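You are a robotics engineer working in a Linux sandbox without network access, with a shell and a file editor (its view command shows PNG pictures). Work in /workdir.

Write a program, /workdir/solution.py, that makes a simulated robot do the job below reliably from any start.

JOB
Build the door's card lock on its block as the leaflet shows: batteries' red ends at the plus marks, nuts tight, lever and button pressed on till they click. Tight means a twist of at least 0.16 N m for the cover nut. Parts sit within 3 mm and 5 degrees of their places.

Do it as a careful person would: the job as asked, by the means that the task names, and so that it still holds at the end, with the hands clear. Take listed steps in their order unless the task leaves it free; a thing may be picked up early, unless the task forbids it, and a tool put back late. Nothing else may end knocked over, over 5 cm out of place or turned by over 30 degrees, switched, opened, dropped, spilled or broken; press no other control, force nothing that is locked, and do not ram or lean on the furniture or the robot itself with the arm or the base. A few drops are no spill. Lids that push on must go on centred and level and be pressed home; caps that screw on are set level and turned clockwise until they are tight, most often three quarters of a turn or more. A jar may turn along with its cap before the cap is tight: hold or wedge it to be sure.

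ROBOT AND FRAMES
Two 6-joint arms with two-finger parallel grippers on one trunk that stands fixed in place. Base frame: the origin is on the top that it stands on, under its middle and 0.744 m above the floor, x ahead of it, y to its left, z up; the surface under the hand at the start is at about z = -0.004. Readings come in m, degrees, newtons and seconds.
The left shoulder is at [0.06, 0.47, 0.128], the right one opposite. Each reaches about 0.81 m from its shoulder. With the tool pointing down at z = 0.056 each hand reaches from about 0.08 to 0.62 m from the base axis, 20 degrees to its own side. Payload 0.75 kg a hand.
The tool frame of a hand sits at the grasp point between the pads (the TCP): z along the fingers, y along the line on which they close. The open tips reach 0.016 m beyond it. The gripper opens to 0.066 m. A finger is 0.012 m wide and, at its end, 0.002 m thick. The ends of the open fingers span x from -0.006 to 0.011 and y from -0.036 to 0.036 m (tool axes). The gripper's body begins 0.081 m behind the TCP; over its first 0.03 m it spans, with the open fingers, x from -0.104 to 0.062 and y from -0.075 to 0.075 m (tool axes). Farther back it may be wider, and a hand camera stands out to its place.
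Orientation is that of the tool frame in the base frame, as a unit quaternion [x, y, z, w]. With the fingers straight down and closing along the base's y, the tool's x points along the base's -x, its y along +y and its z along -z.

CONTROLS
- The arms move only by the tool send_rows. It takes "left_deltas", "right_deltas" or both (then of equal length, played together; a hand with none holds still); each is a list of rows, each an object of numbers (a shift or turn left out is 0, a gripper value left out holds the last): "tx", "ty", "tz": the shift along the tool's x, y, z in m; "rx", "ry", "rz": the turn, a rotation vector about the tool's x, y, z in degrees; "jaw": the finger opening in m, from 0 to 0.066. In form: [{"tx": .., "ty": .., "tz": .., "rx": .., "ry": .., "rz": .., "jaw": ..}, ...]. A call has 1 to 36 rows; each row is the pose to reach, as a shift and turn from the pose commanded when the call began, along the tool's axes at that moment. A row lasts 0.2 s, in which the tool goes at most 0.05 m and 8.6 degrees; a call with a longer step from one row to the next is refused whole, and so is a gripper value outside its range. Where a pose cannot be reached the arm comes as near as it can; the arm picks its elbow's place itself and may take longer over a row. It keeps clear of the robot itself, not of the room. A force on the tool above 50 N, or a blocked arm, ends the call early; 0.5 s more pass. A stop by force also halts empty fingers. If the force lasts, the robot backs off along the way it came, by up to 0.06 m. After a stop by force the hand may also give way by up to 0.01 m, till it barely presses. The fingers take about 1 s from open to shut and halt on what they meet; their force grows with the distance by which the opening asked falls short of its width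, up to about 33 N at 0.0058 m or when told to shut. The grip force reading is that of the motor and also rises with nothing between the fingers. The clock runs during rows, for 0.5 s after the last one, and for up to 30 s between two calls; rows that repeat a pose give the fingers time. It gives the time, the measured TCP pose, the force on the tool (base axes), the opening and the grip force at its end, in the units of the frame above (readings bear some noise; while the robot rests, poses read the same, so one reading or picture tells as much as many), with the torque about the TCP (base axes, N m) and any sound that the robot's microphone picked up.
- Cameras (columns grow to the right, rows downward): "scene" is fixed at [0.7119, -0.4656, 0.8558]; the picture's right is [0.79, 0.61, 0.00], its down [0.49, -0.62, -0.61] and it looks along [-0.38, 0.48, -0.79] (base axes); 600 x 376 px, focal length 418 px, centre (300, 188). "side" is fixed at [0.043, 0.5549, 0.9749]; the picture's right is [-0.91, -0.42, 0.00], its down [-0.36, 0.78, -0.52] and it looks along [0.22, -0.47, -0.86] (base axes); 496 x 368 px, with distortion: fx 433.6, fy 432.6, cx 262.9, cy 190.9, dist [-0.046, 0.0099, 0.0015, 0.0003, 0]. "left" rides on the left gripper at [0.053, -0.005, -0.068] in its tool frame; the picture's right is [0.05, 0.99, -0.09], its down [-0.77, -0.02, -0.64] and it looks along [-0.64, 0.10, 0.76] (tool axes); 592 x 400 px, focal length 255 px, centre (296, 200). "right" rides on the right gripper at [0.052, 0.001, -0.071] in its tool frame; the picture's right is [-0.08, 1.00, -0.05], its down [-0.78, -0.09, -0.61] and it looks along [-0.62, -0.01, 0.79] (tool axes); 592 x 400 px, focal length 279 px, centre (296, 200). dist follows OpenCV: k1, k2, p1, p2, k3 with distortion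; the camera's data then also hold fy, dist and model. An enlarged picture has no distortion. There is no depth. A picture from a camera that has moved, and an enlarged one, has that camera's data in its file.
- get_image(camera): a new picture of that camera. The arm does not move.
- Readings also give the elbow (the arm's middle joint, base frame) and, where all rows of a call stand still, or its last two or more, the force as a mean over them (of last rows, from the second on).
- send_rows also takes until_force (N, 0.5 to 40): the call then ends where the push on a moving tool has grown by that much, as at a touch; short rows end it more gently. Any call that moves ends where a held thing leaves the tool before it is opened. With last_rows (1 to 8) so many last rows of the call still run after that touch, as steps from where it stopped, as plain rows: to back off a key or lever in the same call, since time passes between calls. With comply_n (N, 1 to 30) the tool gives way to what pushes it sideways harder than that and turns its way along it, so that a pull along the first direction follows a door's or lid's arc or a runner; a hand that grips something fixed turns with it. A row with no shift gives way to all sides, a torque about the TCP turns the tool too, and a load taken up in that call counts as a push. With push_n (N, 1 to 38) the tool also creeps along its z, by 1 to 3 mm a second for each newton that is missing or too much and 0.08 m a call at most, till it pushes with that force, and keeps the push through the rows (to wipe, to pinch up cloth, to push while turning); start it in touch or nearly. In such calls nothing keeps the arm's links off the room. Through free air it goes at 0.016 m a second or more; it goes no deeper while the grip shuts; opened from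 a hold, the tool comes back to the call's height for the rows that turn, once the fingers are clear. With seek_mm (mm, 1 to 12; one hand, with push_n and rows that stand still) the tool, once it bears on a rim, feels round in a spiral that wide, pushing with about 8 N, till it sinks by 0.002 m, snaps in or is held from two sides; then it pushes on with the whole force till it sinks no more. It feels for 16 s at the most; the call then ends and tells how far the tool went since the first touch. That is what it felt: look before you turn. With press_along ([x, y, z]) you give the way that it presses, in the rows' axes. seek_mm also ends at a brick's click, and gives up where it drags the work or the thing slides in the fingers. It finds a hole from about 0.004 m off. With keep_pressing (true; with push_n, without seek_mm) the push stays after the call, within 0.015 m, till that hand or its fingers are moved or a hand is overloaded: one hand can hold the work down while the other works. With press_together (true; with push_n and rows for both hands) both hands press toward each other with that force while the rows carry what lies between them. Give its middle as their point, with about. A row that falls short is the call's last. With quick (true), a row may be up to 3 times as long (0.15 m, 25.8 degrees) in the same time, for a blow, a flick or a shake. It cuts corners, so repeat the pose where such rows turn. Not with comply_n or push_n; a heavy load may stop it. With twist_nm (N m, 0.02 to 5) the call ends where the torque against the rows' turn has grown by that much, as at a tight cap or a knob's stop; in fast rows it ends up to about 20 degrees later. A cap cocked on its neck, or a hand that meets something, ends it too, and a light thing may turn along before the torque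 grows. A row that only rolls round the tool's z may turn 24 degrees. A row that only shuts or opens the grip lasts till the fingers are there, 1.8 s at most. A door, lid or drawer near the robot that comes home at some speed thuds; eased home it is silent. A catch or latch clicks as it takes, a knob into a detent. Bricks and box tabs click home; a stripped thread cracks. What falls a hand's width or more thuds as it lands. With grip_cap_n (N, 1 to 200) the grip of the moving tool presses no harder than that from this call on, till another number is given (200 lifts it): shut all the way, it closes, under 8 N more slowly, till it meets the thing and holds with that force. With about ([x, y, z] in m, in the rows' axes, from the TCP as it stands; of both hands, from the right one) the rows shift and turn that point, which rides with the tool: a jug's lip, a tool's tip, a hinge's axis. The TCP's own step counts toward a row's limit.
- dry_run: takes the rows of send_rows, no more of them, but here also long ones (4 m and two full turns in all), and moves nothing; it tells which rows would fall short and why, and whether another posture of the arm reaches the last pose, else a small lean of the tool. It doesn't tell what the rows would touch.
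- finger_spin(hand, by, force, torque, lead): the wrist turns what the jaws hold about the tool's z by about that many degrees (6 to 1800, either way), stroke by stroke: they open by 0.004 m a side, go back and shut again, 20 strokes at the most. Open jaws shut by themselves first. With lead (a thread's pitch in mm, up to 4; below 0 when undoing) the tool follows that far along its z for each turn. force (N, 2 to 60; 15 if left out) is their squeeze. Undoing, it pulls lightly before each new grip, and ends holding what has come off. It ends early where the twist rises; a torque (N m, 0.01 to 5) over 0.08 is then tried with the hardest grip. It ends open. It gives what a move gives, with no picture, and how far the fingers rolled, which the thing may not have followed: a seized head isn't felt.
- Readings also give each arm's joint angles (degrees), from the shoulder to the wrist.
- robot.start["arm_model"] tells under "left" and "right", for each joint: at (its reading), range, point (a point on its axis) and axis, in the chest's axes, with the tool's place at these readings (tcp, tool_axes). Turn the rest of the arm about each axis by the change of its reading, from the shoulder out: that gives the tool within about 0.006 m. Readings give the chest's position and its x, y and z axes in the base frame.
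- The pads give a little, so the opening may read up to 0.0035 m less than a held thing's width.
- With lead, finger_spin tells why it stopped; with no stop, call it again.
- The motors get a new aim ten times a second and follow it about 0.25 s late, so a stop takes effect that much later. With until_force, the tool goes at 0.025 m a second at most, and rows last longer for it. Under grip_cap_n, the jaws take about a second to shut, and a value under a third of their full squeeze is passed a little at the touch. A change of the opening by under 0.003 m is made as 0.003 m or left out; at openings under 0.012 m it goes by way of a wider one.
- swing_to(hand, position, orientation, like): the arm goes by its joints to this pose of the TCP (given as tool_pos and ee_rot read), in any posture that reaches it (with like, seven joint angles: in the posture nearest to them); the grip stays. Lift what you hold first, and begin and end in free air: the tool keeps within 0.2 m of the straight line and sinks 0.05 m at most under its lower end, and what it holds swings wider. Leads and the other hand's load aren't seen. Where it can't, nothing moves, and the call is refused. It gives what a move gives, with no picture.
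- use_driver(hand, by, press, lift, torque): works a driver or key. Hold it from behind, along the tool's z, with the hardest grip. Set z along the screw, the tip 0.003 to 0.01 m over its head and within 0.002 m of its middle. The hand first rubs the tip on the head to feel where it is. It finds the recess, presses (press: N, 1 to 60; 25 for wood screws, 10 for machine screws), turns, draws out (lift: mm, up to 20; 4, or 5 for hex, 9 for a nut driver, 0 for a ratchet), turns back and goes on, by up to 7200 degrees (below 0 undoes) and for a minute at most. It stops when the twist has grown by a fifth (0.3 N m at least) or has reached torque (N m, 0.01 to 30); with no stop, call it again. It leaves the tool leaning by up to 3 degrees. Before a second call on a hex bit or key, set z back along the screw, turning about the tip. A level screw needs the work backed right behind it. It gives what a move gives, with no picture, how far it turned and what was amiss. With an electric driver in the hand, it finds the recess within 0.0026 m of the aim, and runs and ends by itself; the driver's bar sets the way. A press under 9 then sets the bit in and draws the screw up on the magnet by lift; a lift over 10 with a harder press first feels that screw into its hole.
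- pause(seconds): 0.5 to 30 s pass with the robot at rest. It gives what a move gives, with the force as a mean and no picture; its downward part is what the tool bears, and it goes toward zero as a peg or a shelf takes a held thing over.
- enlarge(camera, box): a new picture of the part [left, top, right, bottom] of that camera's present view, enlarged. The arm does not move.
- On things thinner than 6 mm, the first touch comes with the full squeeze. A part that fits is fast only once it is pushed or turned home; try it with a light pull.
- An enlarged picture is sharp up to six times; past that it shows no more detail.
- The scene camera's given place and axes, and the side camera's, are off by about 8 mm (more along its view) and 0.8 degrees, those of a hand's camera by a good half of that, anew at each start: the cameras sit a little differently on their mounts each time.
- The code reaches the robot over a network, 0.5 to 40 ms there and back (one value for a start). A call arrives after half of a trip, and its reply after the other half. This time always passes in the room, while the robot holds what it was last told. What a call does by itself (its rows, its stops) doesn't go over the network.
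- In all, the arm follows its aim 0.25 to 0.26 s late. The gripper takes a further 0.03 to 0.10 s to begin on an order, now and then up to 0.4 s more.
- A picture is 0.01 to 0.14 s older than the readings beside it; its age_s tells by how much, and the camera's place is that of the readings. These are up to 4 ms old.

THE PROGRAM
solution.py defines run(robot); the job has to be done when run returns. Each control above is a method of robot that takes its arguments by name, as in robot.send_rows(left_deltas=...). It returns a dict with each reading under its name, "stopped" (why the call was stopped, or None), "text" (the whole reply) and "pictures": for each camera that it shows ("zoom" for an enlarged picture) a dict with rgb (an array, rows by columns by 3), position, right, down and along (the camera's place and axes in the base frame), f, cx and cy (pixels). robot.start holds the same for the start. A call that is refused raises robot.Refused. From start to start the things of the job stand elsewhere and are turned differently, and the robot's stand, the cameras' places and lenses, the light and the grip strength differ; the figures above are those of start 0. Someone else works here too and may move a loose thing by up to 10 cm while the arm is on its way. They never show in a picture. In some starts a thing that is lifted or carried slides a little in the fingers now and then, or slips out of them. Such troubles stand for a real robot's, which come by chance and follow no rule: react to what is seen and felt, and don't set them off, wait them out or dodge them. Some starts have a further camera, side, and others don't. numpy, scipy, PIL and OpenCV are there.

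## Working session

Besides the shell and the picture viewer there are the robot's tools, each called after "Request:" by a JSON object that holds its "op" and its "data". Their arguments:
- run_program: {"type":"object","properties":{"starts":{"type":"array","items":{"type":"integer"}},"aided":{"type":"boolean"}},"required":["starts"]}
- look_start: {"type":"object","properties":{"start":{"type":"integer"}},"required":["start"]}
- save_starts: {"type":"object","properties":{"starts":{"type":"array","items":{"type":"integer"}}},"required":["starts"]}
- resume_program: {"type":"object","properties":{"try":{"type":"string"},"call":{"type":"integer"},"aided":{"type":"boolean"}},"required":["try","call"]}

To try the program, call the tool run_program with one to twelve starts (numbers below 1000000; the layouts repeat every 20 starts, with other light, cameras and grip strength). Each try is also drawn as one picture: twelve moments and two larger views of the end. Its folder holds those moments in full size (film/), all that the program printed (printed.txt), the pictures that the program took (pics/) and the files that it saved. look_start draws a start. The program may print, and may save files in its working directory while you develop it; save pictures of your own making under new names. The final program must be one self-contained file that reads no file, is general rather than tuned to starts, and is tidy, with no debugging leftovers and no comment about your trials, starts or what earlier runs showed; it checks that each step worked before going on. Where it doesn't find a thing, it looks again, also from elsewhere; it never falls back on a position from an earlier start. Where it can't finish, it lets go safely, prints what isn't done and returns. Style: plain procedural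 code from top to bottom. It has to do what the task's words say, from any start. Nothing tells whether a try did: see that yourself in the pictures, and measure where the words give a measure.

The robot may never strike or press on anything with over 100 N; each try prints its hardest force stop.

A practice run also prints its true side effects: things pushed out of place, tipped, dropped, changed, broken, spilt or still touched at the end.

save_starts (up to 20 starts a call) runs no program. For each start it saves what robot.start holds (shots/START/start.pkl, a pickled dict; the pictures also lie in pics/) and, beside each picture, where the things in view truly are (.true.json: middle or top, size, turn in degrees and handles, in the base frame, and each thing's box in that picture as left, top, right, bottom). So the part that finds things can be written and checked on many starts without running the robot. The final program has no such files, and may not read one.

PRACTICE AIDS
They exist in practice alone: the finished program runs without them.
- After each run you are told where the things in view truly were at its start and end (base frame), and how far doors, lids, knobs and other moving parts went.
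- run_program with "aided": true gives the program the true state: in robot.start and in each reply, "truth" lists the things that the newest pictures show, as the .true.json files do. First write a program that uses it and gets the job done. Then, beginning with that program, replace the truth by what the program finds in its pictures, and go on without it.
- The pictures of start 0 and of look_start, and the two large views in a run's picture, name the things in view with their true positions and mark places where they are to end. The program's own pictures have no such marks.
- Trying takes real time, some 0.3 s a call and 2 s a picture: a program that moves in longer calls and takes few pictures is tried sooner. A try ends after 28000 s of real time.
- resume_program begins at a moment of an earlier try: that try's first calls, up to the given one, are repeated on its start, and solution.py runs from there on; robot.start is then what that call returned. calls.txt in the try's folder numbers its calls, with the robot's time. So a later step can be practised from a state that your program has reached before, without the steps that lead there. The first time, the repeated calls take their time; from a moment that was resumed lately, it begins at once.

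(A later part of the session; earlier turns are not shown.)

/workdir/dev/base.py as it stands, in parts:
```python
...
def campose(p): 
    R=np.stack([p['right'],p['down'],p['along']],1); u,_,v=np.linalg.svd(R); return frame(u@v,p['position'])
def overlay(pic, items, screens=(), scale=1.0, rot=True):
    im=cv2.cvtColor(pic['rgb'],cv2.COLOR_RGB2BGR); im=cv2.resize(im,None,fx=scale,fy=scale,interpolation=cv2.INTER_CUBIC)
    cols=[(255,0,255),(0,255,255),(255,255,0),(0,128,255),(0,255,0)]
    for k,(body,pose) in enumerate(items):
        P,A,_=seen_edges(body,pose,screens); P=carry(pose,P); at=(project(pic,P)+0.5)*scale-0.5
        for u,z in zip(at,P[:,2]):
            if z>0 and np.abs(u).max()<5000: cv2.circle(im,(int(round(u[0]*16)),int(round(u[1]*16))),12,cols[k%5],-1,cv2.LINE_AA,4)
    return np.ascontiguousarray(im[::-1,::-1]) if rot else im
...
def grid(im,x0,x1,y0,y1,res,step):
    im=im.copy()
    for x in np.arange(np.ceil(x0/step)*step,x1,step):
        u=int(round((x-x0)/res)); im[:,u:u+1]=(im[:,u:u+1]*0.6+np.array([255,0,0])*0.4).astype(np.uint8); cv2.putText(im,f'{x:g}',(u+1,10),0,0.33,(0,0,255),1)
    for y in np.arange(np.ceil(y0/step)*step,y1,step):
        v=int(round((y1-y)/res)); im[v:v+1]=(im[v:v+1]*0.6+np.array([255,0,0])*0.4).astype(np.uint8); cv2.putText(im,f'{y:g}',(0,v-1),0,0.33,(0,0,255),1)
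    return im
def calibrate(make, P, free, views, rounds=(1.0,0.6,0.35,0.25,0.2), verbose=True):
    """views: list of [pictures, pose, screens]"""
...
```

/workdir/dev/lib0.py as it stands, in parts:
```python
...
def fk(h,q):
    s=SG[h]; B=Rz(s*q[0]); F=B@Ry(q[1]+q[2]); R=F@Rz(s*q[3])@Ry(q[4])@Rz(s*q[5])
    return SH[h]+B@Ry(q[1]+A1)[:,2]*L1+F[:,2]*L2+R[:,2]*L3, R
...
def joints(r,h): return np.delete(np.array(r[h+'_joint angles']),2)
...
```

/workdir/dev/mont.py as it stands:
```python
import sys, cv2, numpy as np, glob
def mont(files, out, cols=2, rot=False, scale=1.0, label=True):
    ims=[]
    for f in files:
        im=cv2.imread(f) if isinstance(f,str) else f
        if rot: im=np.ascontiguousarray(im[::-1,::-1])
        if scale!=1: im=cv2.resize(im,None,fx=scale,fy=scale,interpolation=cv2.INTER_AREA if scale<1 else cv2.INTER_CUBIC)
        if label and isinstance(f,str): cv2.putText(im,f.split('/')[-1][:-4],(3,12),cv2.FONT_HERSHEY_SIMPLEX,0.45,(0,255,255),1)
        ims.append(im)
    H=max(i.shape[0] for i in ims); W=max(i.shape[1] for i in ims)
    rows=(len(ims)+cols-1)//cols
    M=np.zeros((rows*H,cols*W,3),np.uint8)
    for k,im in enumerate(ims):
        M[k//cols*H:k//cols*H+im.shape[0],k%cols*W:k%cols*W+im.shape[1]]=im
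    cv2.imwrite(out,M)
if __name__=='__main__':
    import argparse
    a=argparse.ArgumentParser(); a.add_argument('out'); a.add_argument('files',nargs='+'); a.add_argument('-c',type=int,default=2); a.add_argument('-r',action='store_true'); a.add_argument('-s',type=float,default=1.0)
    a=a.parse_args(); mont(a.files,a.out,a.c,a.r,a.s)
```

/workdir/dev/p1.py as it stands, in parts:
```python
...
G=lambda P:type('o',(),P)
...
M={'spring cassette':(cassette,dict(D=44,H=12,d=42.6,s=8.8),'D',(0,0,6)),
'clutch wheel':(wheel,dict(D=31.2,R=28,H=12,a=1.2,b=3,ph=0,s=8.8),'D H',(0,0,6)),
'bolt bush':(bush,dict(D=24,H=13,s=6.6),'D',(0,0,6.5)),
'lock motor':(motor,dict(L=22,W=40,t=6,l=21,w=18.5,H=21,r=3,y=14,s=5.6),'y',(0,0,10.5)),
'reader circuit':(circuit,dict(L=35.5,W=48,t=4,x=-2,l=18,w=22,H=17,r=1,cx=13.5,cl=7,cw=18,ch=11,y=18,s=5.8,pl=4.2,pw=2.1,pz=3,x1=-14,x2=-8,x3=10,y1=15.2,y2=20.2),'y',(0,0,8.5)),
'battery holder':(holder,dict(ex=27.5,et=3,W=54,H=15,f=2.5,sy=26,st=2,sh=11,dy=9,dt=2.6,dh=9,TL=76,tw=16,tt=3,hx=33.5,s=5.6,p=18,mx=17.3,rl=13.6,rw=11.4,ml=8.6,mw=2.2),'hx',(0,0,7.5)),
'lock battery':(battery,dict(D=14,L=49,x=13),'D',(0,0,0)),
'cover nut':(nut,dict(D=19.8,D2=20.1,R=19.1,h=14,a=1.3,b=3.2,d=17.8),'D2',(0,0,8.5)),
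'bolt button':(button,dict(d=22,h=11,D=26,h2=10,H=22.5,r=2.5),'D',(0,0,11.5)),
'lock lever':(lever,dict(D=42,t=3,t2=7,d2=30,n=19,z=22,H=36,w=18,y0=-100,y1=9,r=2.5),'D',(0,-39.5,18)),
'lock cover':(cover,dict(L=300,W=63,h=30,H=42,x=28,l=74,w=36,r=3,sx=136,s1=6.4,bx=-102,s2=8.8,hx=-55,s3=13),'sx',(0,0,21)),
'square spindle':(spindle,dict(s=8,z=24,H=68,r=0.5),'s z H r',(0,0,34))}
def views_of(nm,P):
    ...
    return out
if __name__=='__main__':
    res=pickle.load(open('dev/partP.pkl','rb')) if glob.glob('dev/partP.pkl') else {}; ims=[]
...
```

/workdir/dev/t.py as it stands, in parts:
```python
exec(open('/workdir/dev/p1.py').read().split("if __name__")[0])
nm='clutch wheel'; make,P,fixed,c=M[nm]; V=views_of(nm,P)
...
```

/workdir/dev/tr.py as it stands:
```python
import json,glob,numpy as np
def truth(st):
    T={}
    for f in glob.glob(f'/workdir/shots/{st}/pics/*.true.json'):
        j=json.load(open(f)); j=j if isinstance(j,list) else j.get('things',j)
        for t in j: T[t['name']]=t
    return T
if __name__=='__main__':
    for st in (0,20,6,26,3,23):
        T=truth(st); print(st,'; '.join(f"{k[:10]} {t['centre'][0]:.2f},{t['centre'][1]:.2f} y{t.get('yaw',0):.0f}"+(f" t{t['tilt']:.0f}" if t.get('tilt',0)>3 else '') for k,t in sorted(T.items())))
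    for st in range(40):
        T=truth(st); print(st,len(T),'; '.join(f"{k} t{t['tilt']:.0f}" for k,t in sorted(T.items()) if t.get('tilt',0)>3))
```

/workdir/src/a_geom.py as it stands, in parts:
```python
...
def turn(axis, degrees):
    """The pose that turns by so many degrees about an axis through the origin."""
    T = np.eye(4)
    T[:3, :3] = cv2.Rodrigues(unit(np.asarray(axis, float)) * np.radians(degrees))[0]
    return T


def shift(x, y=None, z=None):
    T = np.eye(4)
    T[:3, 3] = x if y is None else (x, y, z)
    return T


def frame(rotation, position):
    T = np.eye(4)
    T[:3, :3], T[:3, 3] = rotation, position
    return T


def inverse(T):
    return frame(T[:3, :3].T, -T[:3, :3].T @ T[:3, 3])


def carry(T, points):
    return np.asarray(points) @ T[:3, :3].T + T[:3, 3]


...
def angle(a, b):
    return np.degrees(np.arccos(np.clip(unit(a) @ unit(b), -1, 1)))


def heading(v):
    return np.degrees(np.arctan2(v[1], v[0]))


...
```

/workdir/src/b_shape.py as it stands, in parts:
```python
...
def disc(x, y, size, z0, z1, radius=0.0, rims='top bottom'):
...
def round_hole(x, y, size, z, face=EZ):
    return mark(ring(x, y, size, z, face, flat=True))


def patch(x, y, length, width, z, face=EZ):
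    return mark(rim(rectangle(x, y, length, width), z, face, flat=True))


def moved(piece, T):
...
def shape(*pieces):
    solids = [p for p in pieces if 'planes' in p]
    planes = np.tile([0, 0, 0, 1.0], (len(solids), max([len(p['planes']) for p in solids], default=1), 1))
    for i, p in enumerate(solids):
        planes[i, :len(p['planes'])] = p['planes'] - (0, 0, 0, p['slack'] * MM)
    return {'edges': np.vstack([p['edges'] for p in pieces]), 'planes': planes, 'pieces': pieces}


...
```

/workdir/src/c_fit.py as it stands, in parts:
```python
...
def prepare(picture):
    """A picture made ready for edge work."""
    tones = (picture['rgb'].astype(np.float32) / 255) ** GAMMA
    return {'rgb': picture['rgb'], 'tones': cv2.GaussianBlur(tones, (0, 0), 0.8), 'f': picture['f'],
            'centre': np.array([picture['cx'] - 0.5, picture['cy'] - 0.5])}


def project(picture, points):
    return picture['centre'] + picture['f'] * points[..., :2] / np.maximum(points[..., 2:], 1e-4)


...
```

View /workdir/v/a.png

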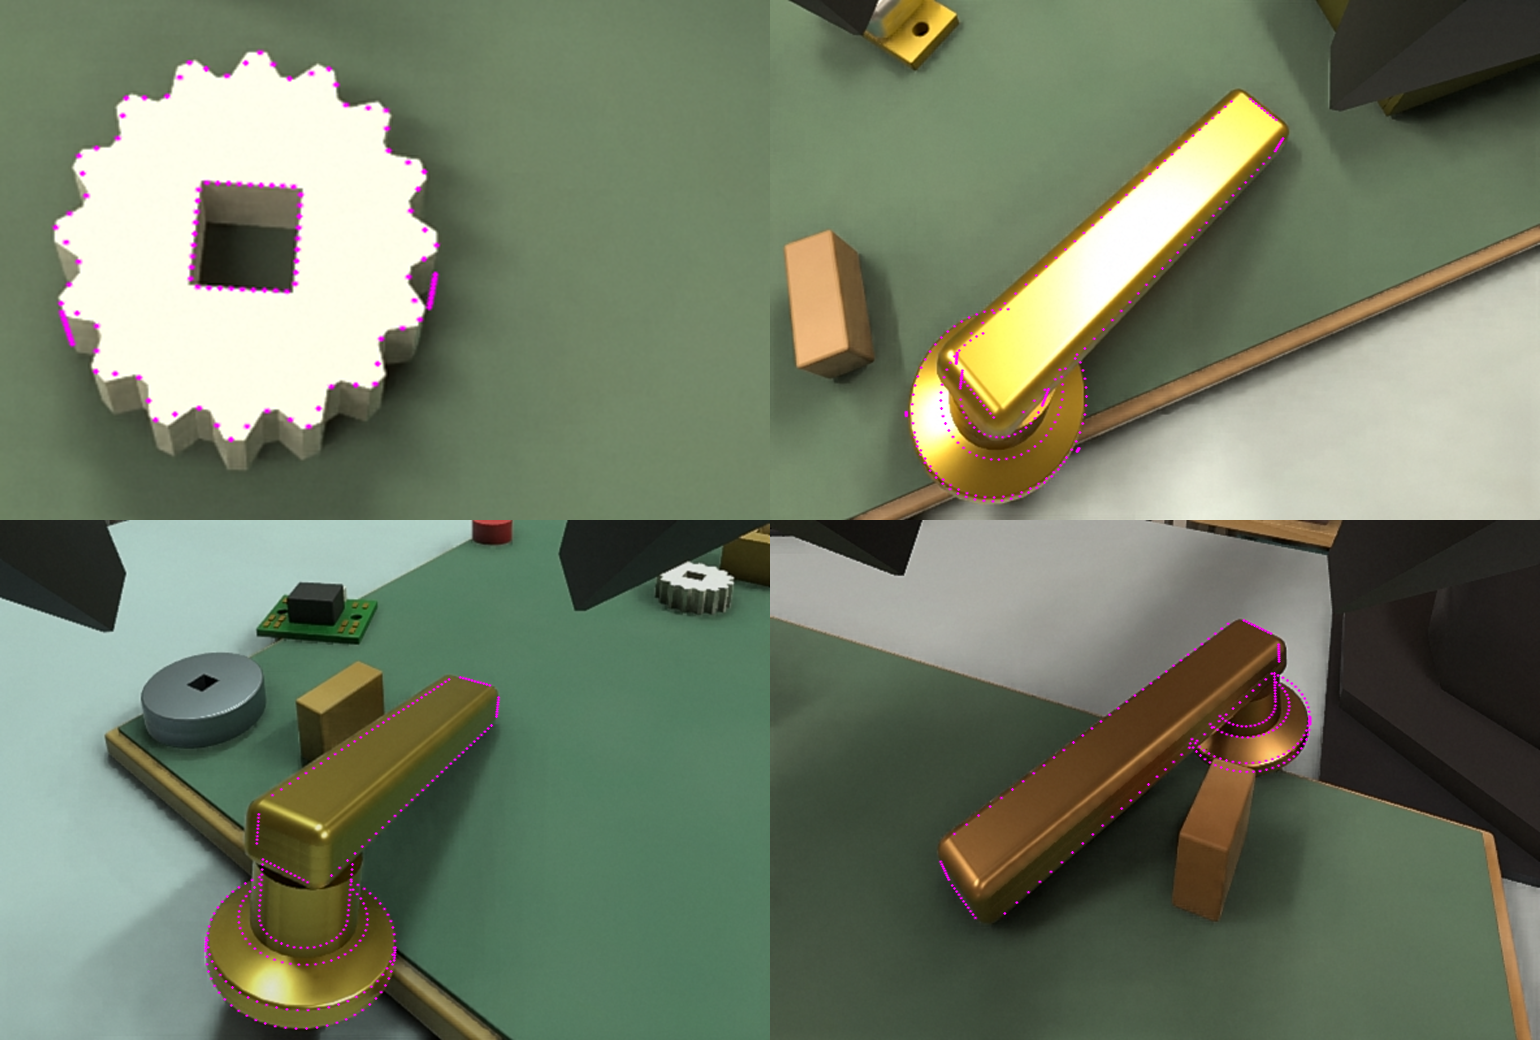

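```bash
cd /workdir && cat > dev/p2.py <<'E'
exec(open('/workdir/dev/p1.py').read().split("if __name__")[0])
def lever(P):
    g=G(P); return shape(disc(0,0,g.D,0,g.t),disc(0,0,g.n,g.t2,g.z,rims='bottom'),box(0,(g.y1+g.y0)/2,g.w,g.y1-g.y0,g.z,g.H,g.r))
def cover(P):
    g=G(P); return shape(box(0,0,g.L,g.W,0,g.h),box(g.x,0,g.l,g.w,g.z0,g.H,g.r),round_hole(-g.sx,0,g.s1,g.h),round_hole(g.sx,0,g.s1,g.h),round_hole(g.bx,0,g.s2,g.h),round_hole(g.hx,0,g.s3,g.h))
def motor(P):
    g=G(P); return shape(box(0,0,g.L,g.W,0,g.t),box(0,0,g.l,g.w,g.z0,g.H,g.r),round_hole(0,g.y,g.s,g.t),round_hole(0,-g.y,g.s,g.t))
def button(P):
    g=G(P); return shape(disc(0,0,g.d,0,g.h,rims='bottom'),disc(0,0,g.D,g.h2,g.H,g.r))
def spindle(P):
    g=G(P); return shape(box(0,0,g.s,g.s,24,68,0,'sides'),patch(0,0,g.s2,g.s2,68))
M['lock lever']=(lever,dict(D=42,t=4,t2=8,n=24,z=22,H=36,w=20,y0=-100,y1=10,r=3),'',(0,-39.5,18))
M['lock cover']=(cover,dict(L=300,W=63,h=30,H=42,x=27,l=76,w=36,r=3,sx=136,s1=6.4,bx=-102,s2=8.8,hx=-55,s3=13.3,z0=28),'sx',(0,0,21))
M['lock motor']=(motor,dict(L=22,W=40,t=6,l=22,w=19,H=21,r=4,y=14,s=5.6,z0=5),'',(0,0,10.5))
M['bolt button']=(button,dict(d=22,h=11,D=26,h2=11,H=22.5,r=2),'h',(0,0,11.5))
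M['square spindle']=(spindle,dict(s=8,s2=7.4),'',(0,0,34))
ims=[]
for nm in ('lock lever','lock cover','lock motor','bolt button','square spindle'):
    make,P,fixed,c=M[nm]; V=views_of(nm,P); print(nm)
    for v in V: v[3]['prior'][3:,3:]+=0
    Q=calibrate(make,P,[k for k in P if k not in fixed.split()],V,(0.6,0.4,0.3,0.2,0.15,0.12))
    V.sort(key=lambda v:angle(inverse(v[1])[:3,3]-np.array(c)*MM,EZ))
    for v in (V[1],V[-3]): ims.append(overlay(v[0][1],[(make(Q),v[1])],v[2])[:,76:-76])
for nm,P in (('clutch wheel',dict(D=31.2,R=28,H=12,a=1.2,b=3,ph=0,s=8.8)),('cover nut',dict(D=19.8,D2=20.07,R=19.1,h=14.2,a=1.3,b=3.2,d=17.8))):
    make=M[nm][0]; V0=views_of(nm,P)[:12]
    for a,b in ((1,3),(1.5,3.5),(1,4),(1.5,4.2),(2,4)):
        V=[list(v) for v in V0]; print(nm,a,b,end=' '); Q=calibrate(make,dict(P,a=a,b=b),['D','R','s'] if 'wheel' in nm else ['D2','R','d'],V,(0.4,0.3,0.2,0.15))
mont(ims,'v/a.png',4,scale=0.9)
E
python3 dev/p2.py
```

```text
lock lever
share [0.35 0.4  0.44 0.58] 16 D=41.16(0.11) t=4.01(0.15) t2=7.38(0.18) n=23.70(0.11) z=21.71(0.36) H=35.11(0.36) w=20.26(0.25) y0=-100.14(0.28) y1=10.59(0.17) r=3.14(0.67)
lock cover
share [0.54 0.75 0.78 0.94] 36 L=300.26(0.07) W=63.17(0.06) h=30.78(0.18) H=41.80(0.26) x=26.98(0.09) l=78.67(0.20) w=35.94(0.08) r=3.16(0.33) s1=6.39(0.04) bx=-101.95(0.05) s2=8.76(0.05) hx=-54.93(0.08) s3=13.31(0.05) z0=30.44(0.29)
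lock motor
share [0.62 0.67 0.71 0.8 ] 12 L=21.78(0.07) W=39.87(0.09) t=5.78(0.10) l=21.85(0.11) w=18.81(0.09) H=20.94(0.16) r=3.85(0.23) y=14.12(0.04) s=5.64(0.04) z0=5.92(0.17)
bolt button
share [0.33 0.51 0.55 0.66] 12 d=21.84(0.20) D=25.71(0.09) h2=13.33(0.61) H=22.29(0.55) r=0.47(0.78)
square spindle
share [0.53 0.55 0.62 0.77] 12 s=7.61(0.06) s2=7.26(0.09)
clutch wheel 1 3 share [0.65 0.69 0.71 0.8 ] 12 D=32.17(0.09) R=28.27(0.08) s=8.71(0.04)
clutch wheel 1.5 3.5 share [0.74 0.78 0.79 0.89] 12 D=32.22(0.08) R=28.22(0.08) s=8.73(0.05)
clutch wheel 1 4 share [0.73 0.77 0.79 0.88] 12 D=32.22(0.08) R=28.23(0.08) s=8.73(0.05)
clutch wheel 1.5 4.2 share [0.69 0.72 0.75 0.83] 12 D=32.11(0.09) R=28.12(0.08) s=8.73(0.05)
clutch wheel 2 4 share [0.64 0.66 0.7  0.78] 12 D=32.17(0.09) R=28.20(0.08) s=8.73(0.05)
cover nut 1 3 share [0.47 0.66 0.73 0.81] 12 D2=20.23(0.06) R=19.30(0.05) d=17.91(0.05)
cover nut 1.5 3.5 share [0.48 0.68 0.75 0.84] 12 D2=20.18(0.05) R=19.22(0.05) d=17.91(0.05)
cover nut 1 4 share [0.5  0.7  0.76 0.86] 12 D2=20.18(0.05) R=19.22(0.05) d=17.91(0.05)
cover nut 1.5 4.2 share [0.5  0.7  0.77 0.87] 12 D2=20.14(0.05) R=19.16(0.05) d=17.91(0.05)
cover nut 2 4 share [0.45 0.65 0.73 0.81] 12 D2=20.14(0.06) R=19.15(0.05) d=17.91(0.05)
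```

View /workdir/v/a.png

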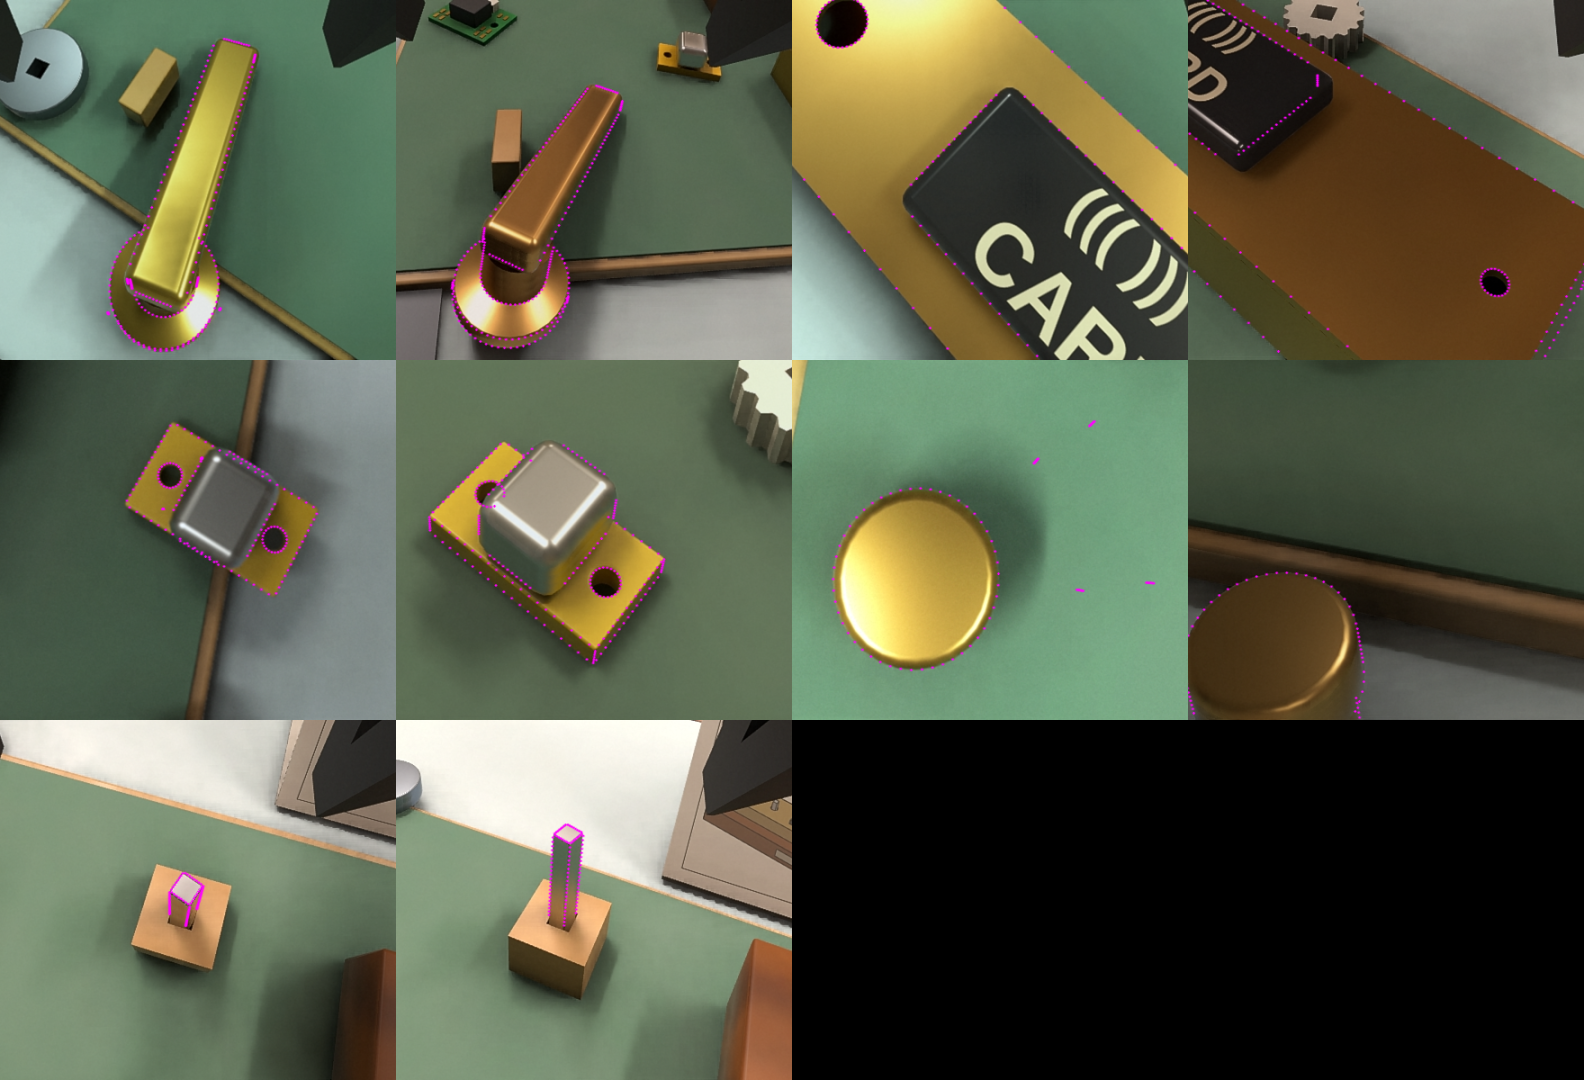

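```bash
cd /workdir && cat > dev/t.py <<'E'
exec(open('/workdir/dev/base.py').read())
from lib0 import fk, joints
cal=pickle.load(open('dev/cal.pkl','rb')); bv=pickle.load(open('dev/blockviews2.pkl','rb'))
def FK(h,q): p,R=fk(h,q); return frame(R,p)
ims=[]
for st in (2,13):
    s,S,V,T=pickle.load(open(f'runs/013_start{st}/parts.pkl','rb'))
    v=[v for v in bv if v[3][0]==st][2]; h=v[4]; B=FK(h,joints(v[5],h)+cal[st,h][0])@cal[st,h][1]@v[1]; B=shift(B[:3,3])@turn(EZ,heading(B[:3,0]))
    bx=(-480,480,-420,220); res=0.62; acc=None; best=None
    for h,r,ps in S+[(v[2],v[3],v[4][:1]) for v in V]:
        C=FK(h,joints(r,h)+cal[st,h][0])@cal[st,h][1]; X=inverse(C)@B
        xs=np.arange(bx[0],bx[1],res); ys=np.arange(bx[3],bx[2],-res); XX,YY=np.meshgrid(xs,ys); P=carry(X,np.stack([XX,YY,0*XX-46],-1)*MM)
        for p in ps:
            pp=prepare(p); u=project(pp,P).astype(np.float32); im=cv2.remap(p['rgb'],u[...,0],u[...,1],cv2.INTER_LINEAR)
            w=(P[...,2]>0.02)&(u[...,0]>2)&(u[...,0]<590)&(u[...,1]>2)&(u[...,1]<398)&(P[...,1]/P[...,2]<-0.2)
            d=np.linalg.norm(P,axis=-1); w=w*(C[2,3]/d)**6*(p['f']/d)**0.3
            if acc is None: acc=im*0; best=w*0
            m=w>best; acc[m]=im[m]; best[m]=w[m]
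    ims.append(grid(acc[...,::-1],*bx,res,50))
cv2.imwrite('v/a.png',ims[0]); cv2.imwrite('v/b.png',ims[1])
E
python3 dev/t.py
```

```text
(no output)
```

View /workdir/v/a.png

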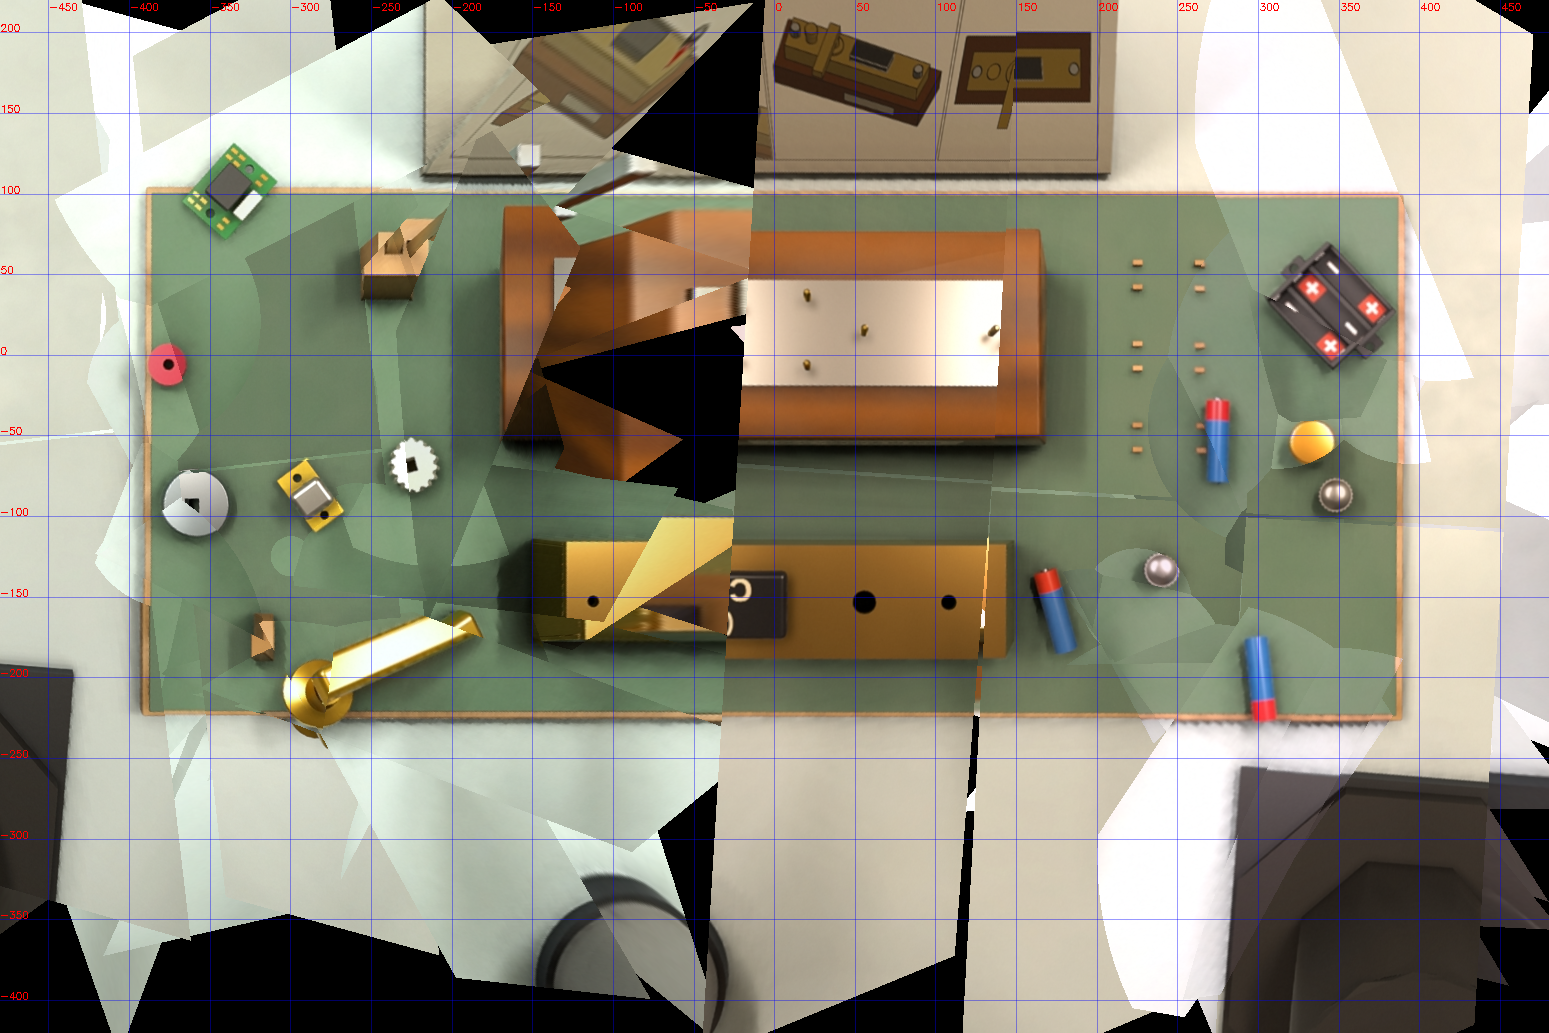

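View /workdir/v/b.png

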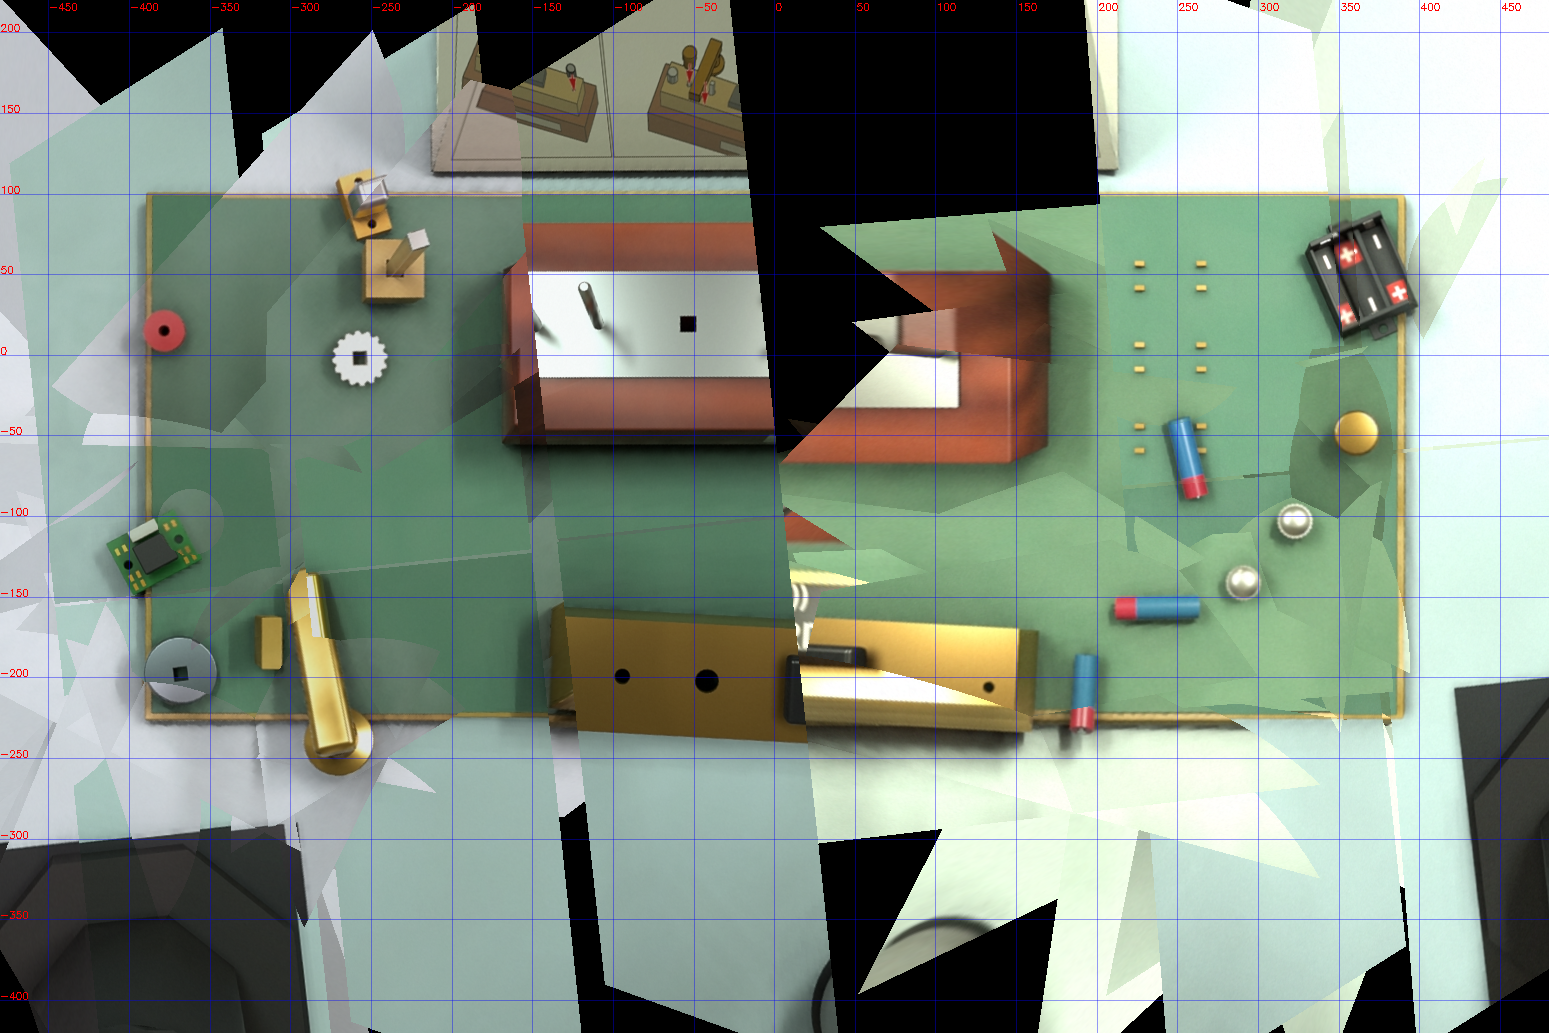

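```bash
cd /workdir && cat > dev/t.py <<'E'
exec(open('/workdir/dev/base.py').read())
from tr import truth
ims=[]
for st in (0,2,5,13):
    s=pickle.load(open(f'shots/{st}/start.pkl','rb')); t=truth(st)['lock block']; B=shift(*t['centre'][:2],t['foot_top_z'][0]+0.046)@turn(EZ,t['yaw'])
    p=s['pictures']['scene']; X=inverse(campose(p))@B; pp=prepare(p)
    leaf=shape(moved(box(0,2,424,4,0,300),shift(0,0.111,-0.057)@turn(EX,-30)))
    pole=shape(disc(0,0,115,0,10),disc(0,0,50,0,300),*[box(50,y,200,200,0,20) for y in (470,-470)])
    ims.append(overlay(pp,[(leaf,X),(pole,inverse(campose(p)))],scale=1.3,rot=False))
mont(ims,'v/a.png',2)
E
python3 dev/t.py
```

```text
(no output)
```

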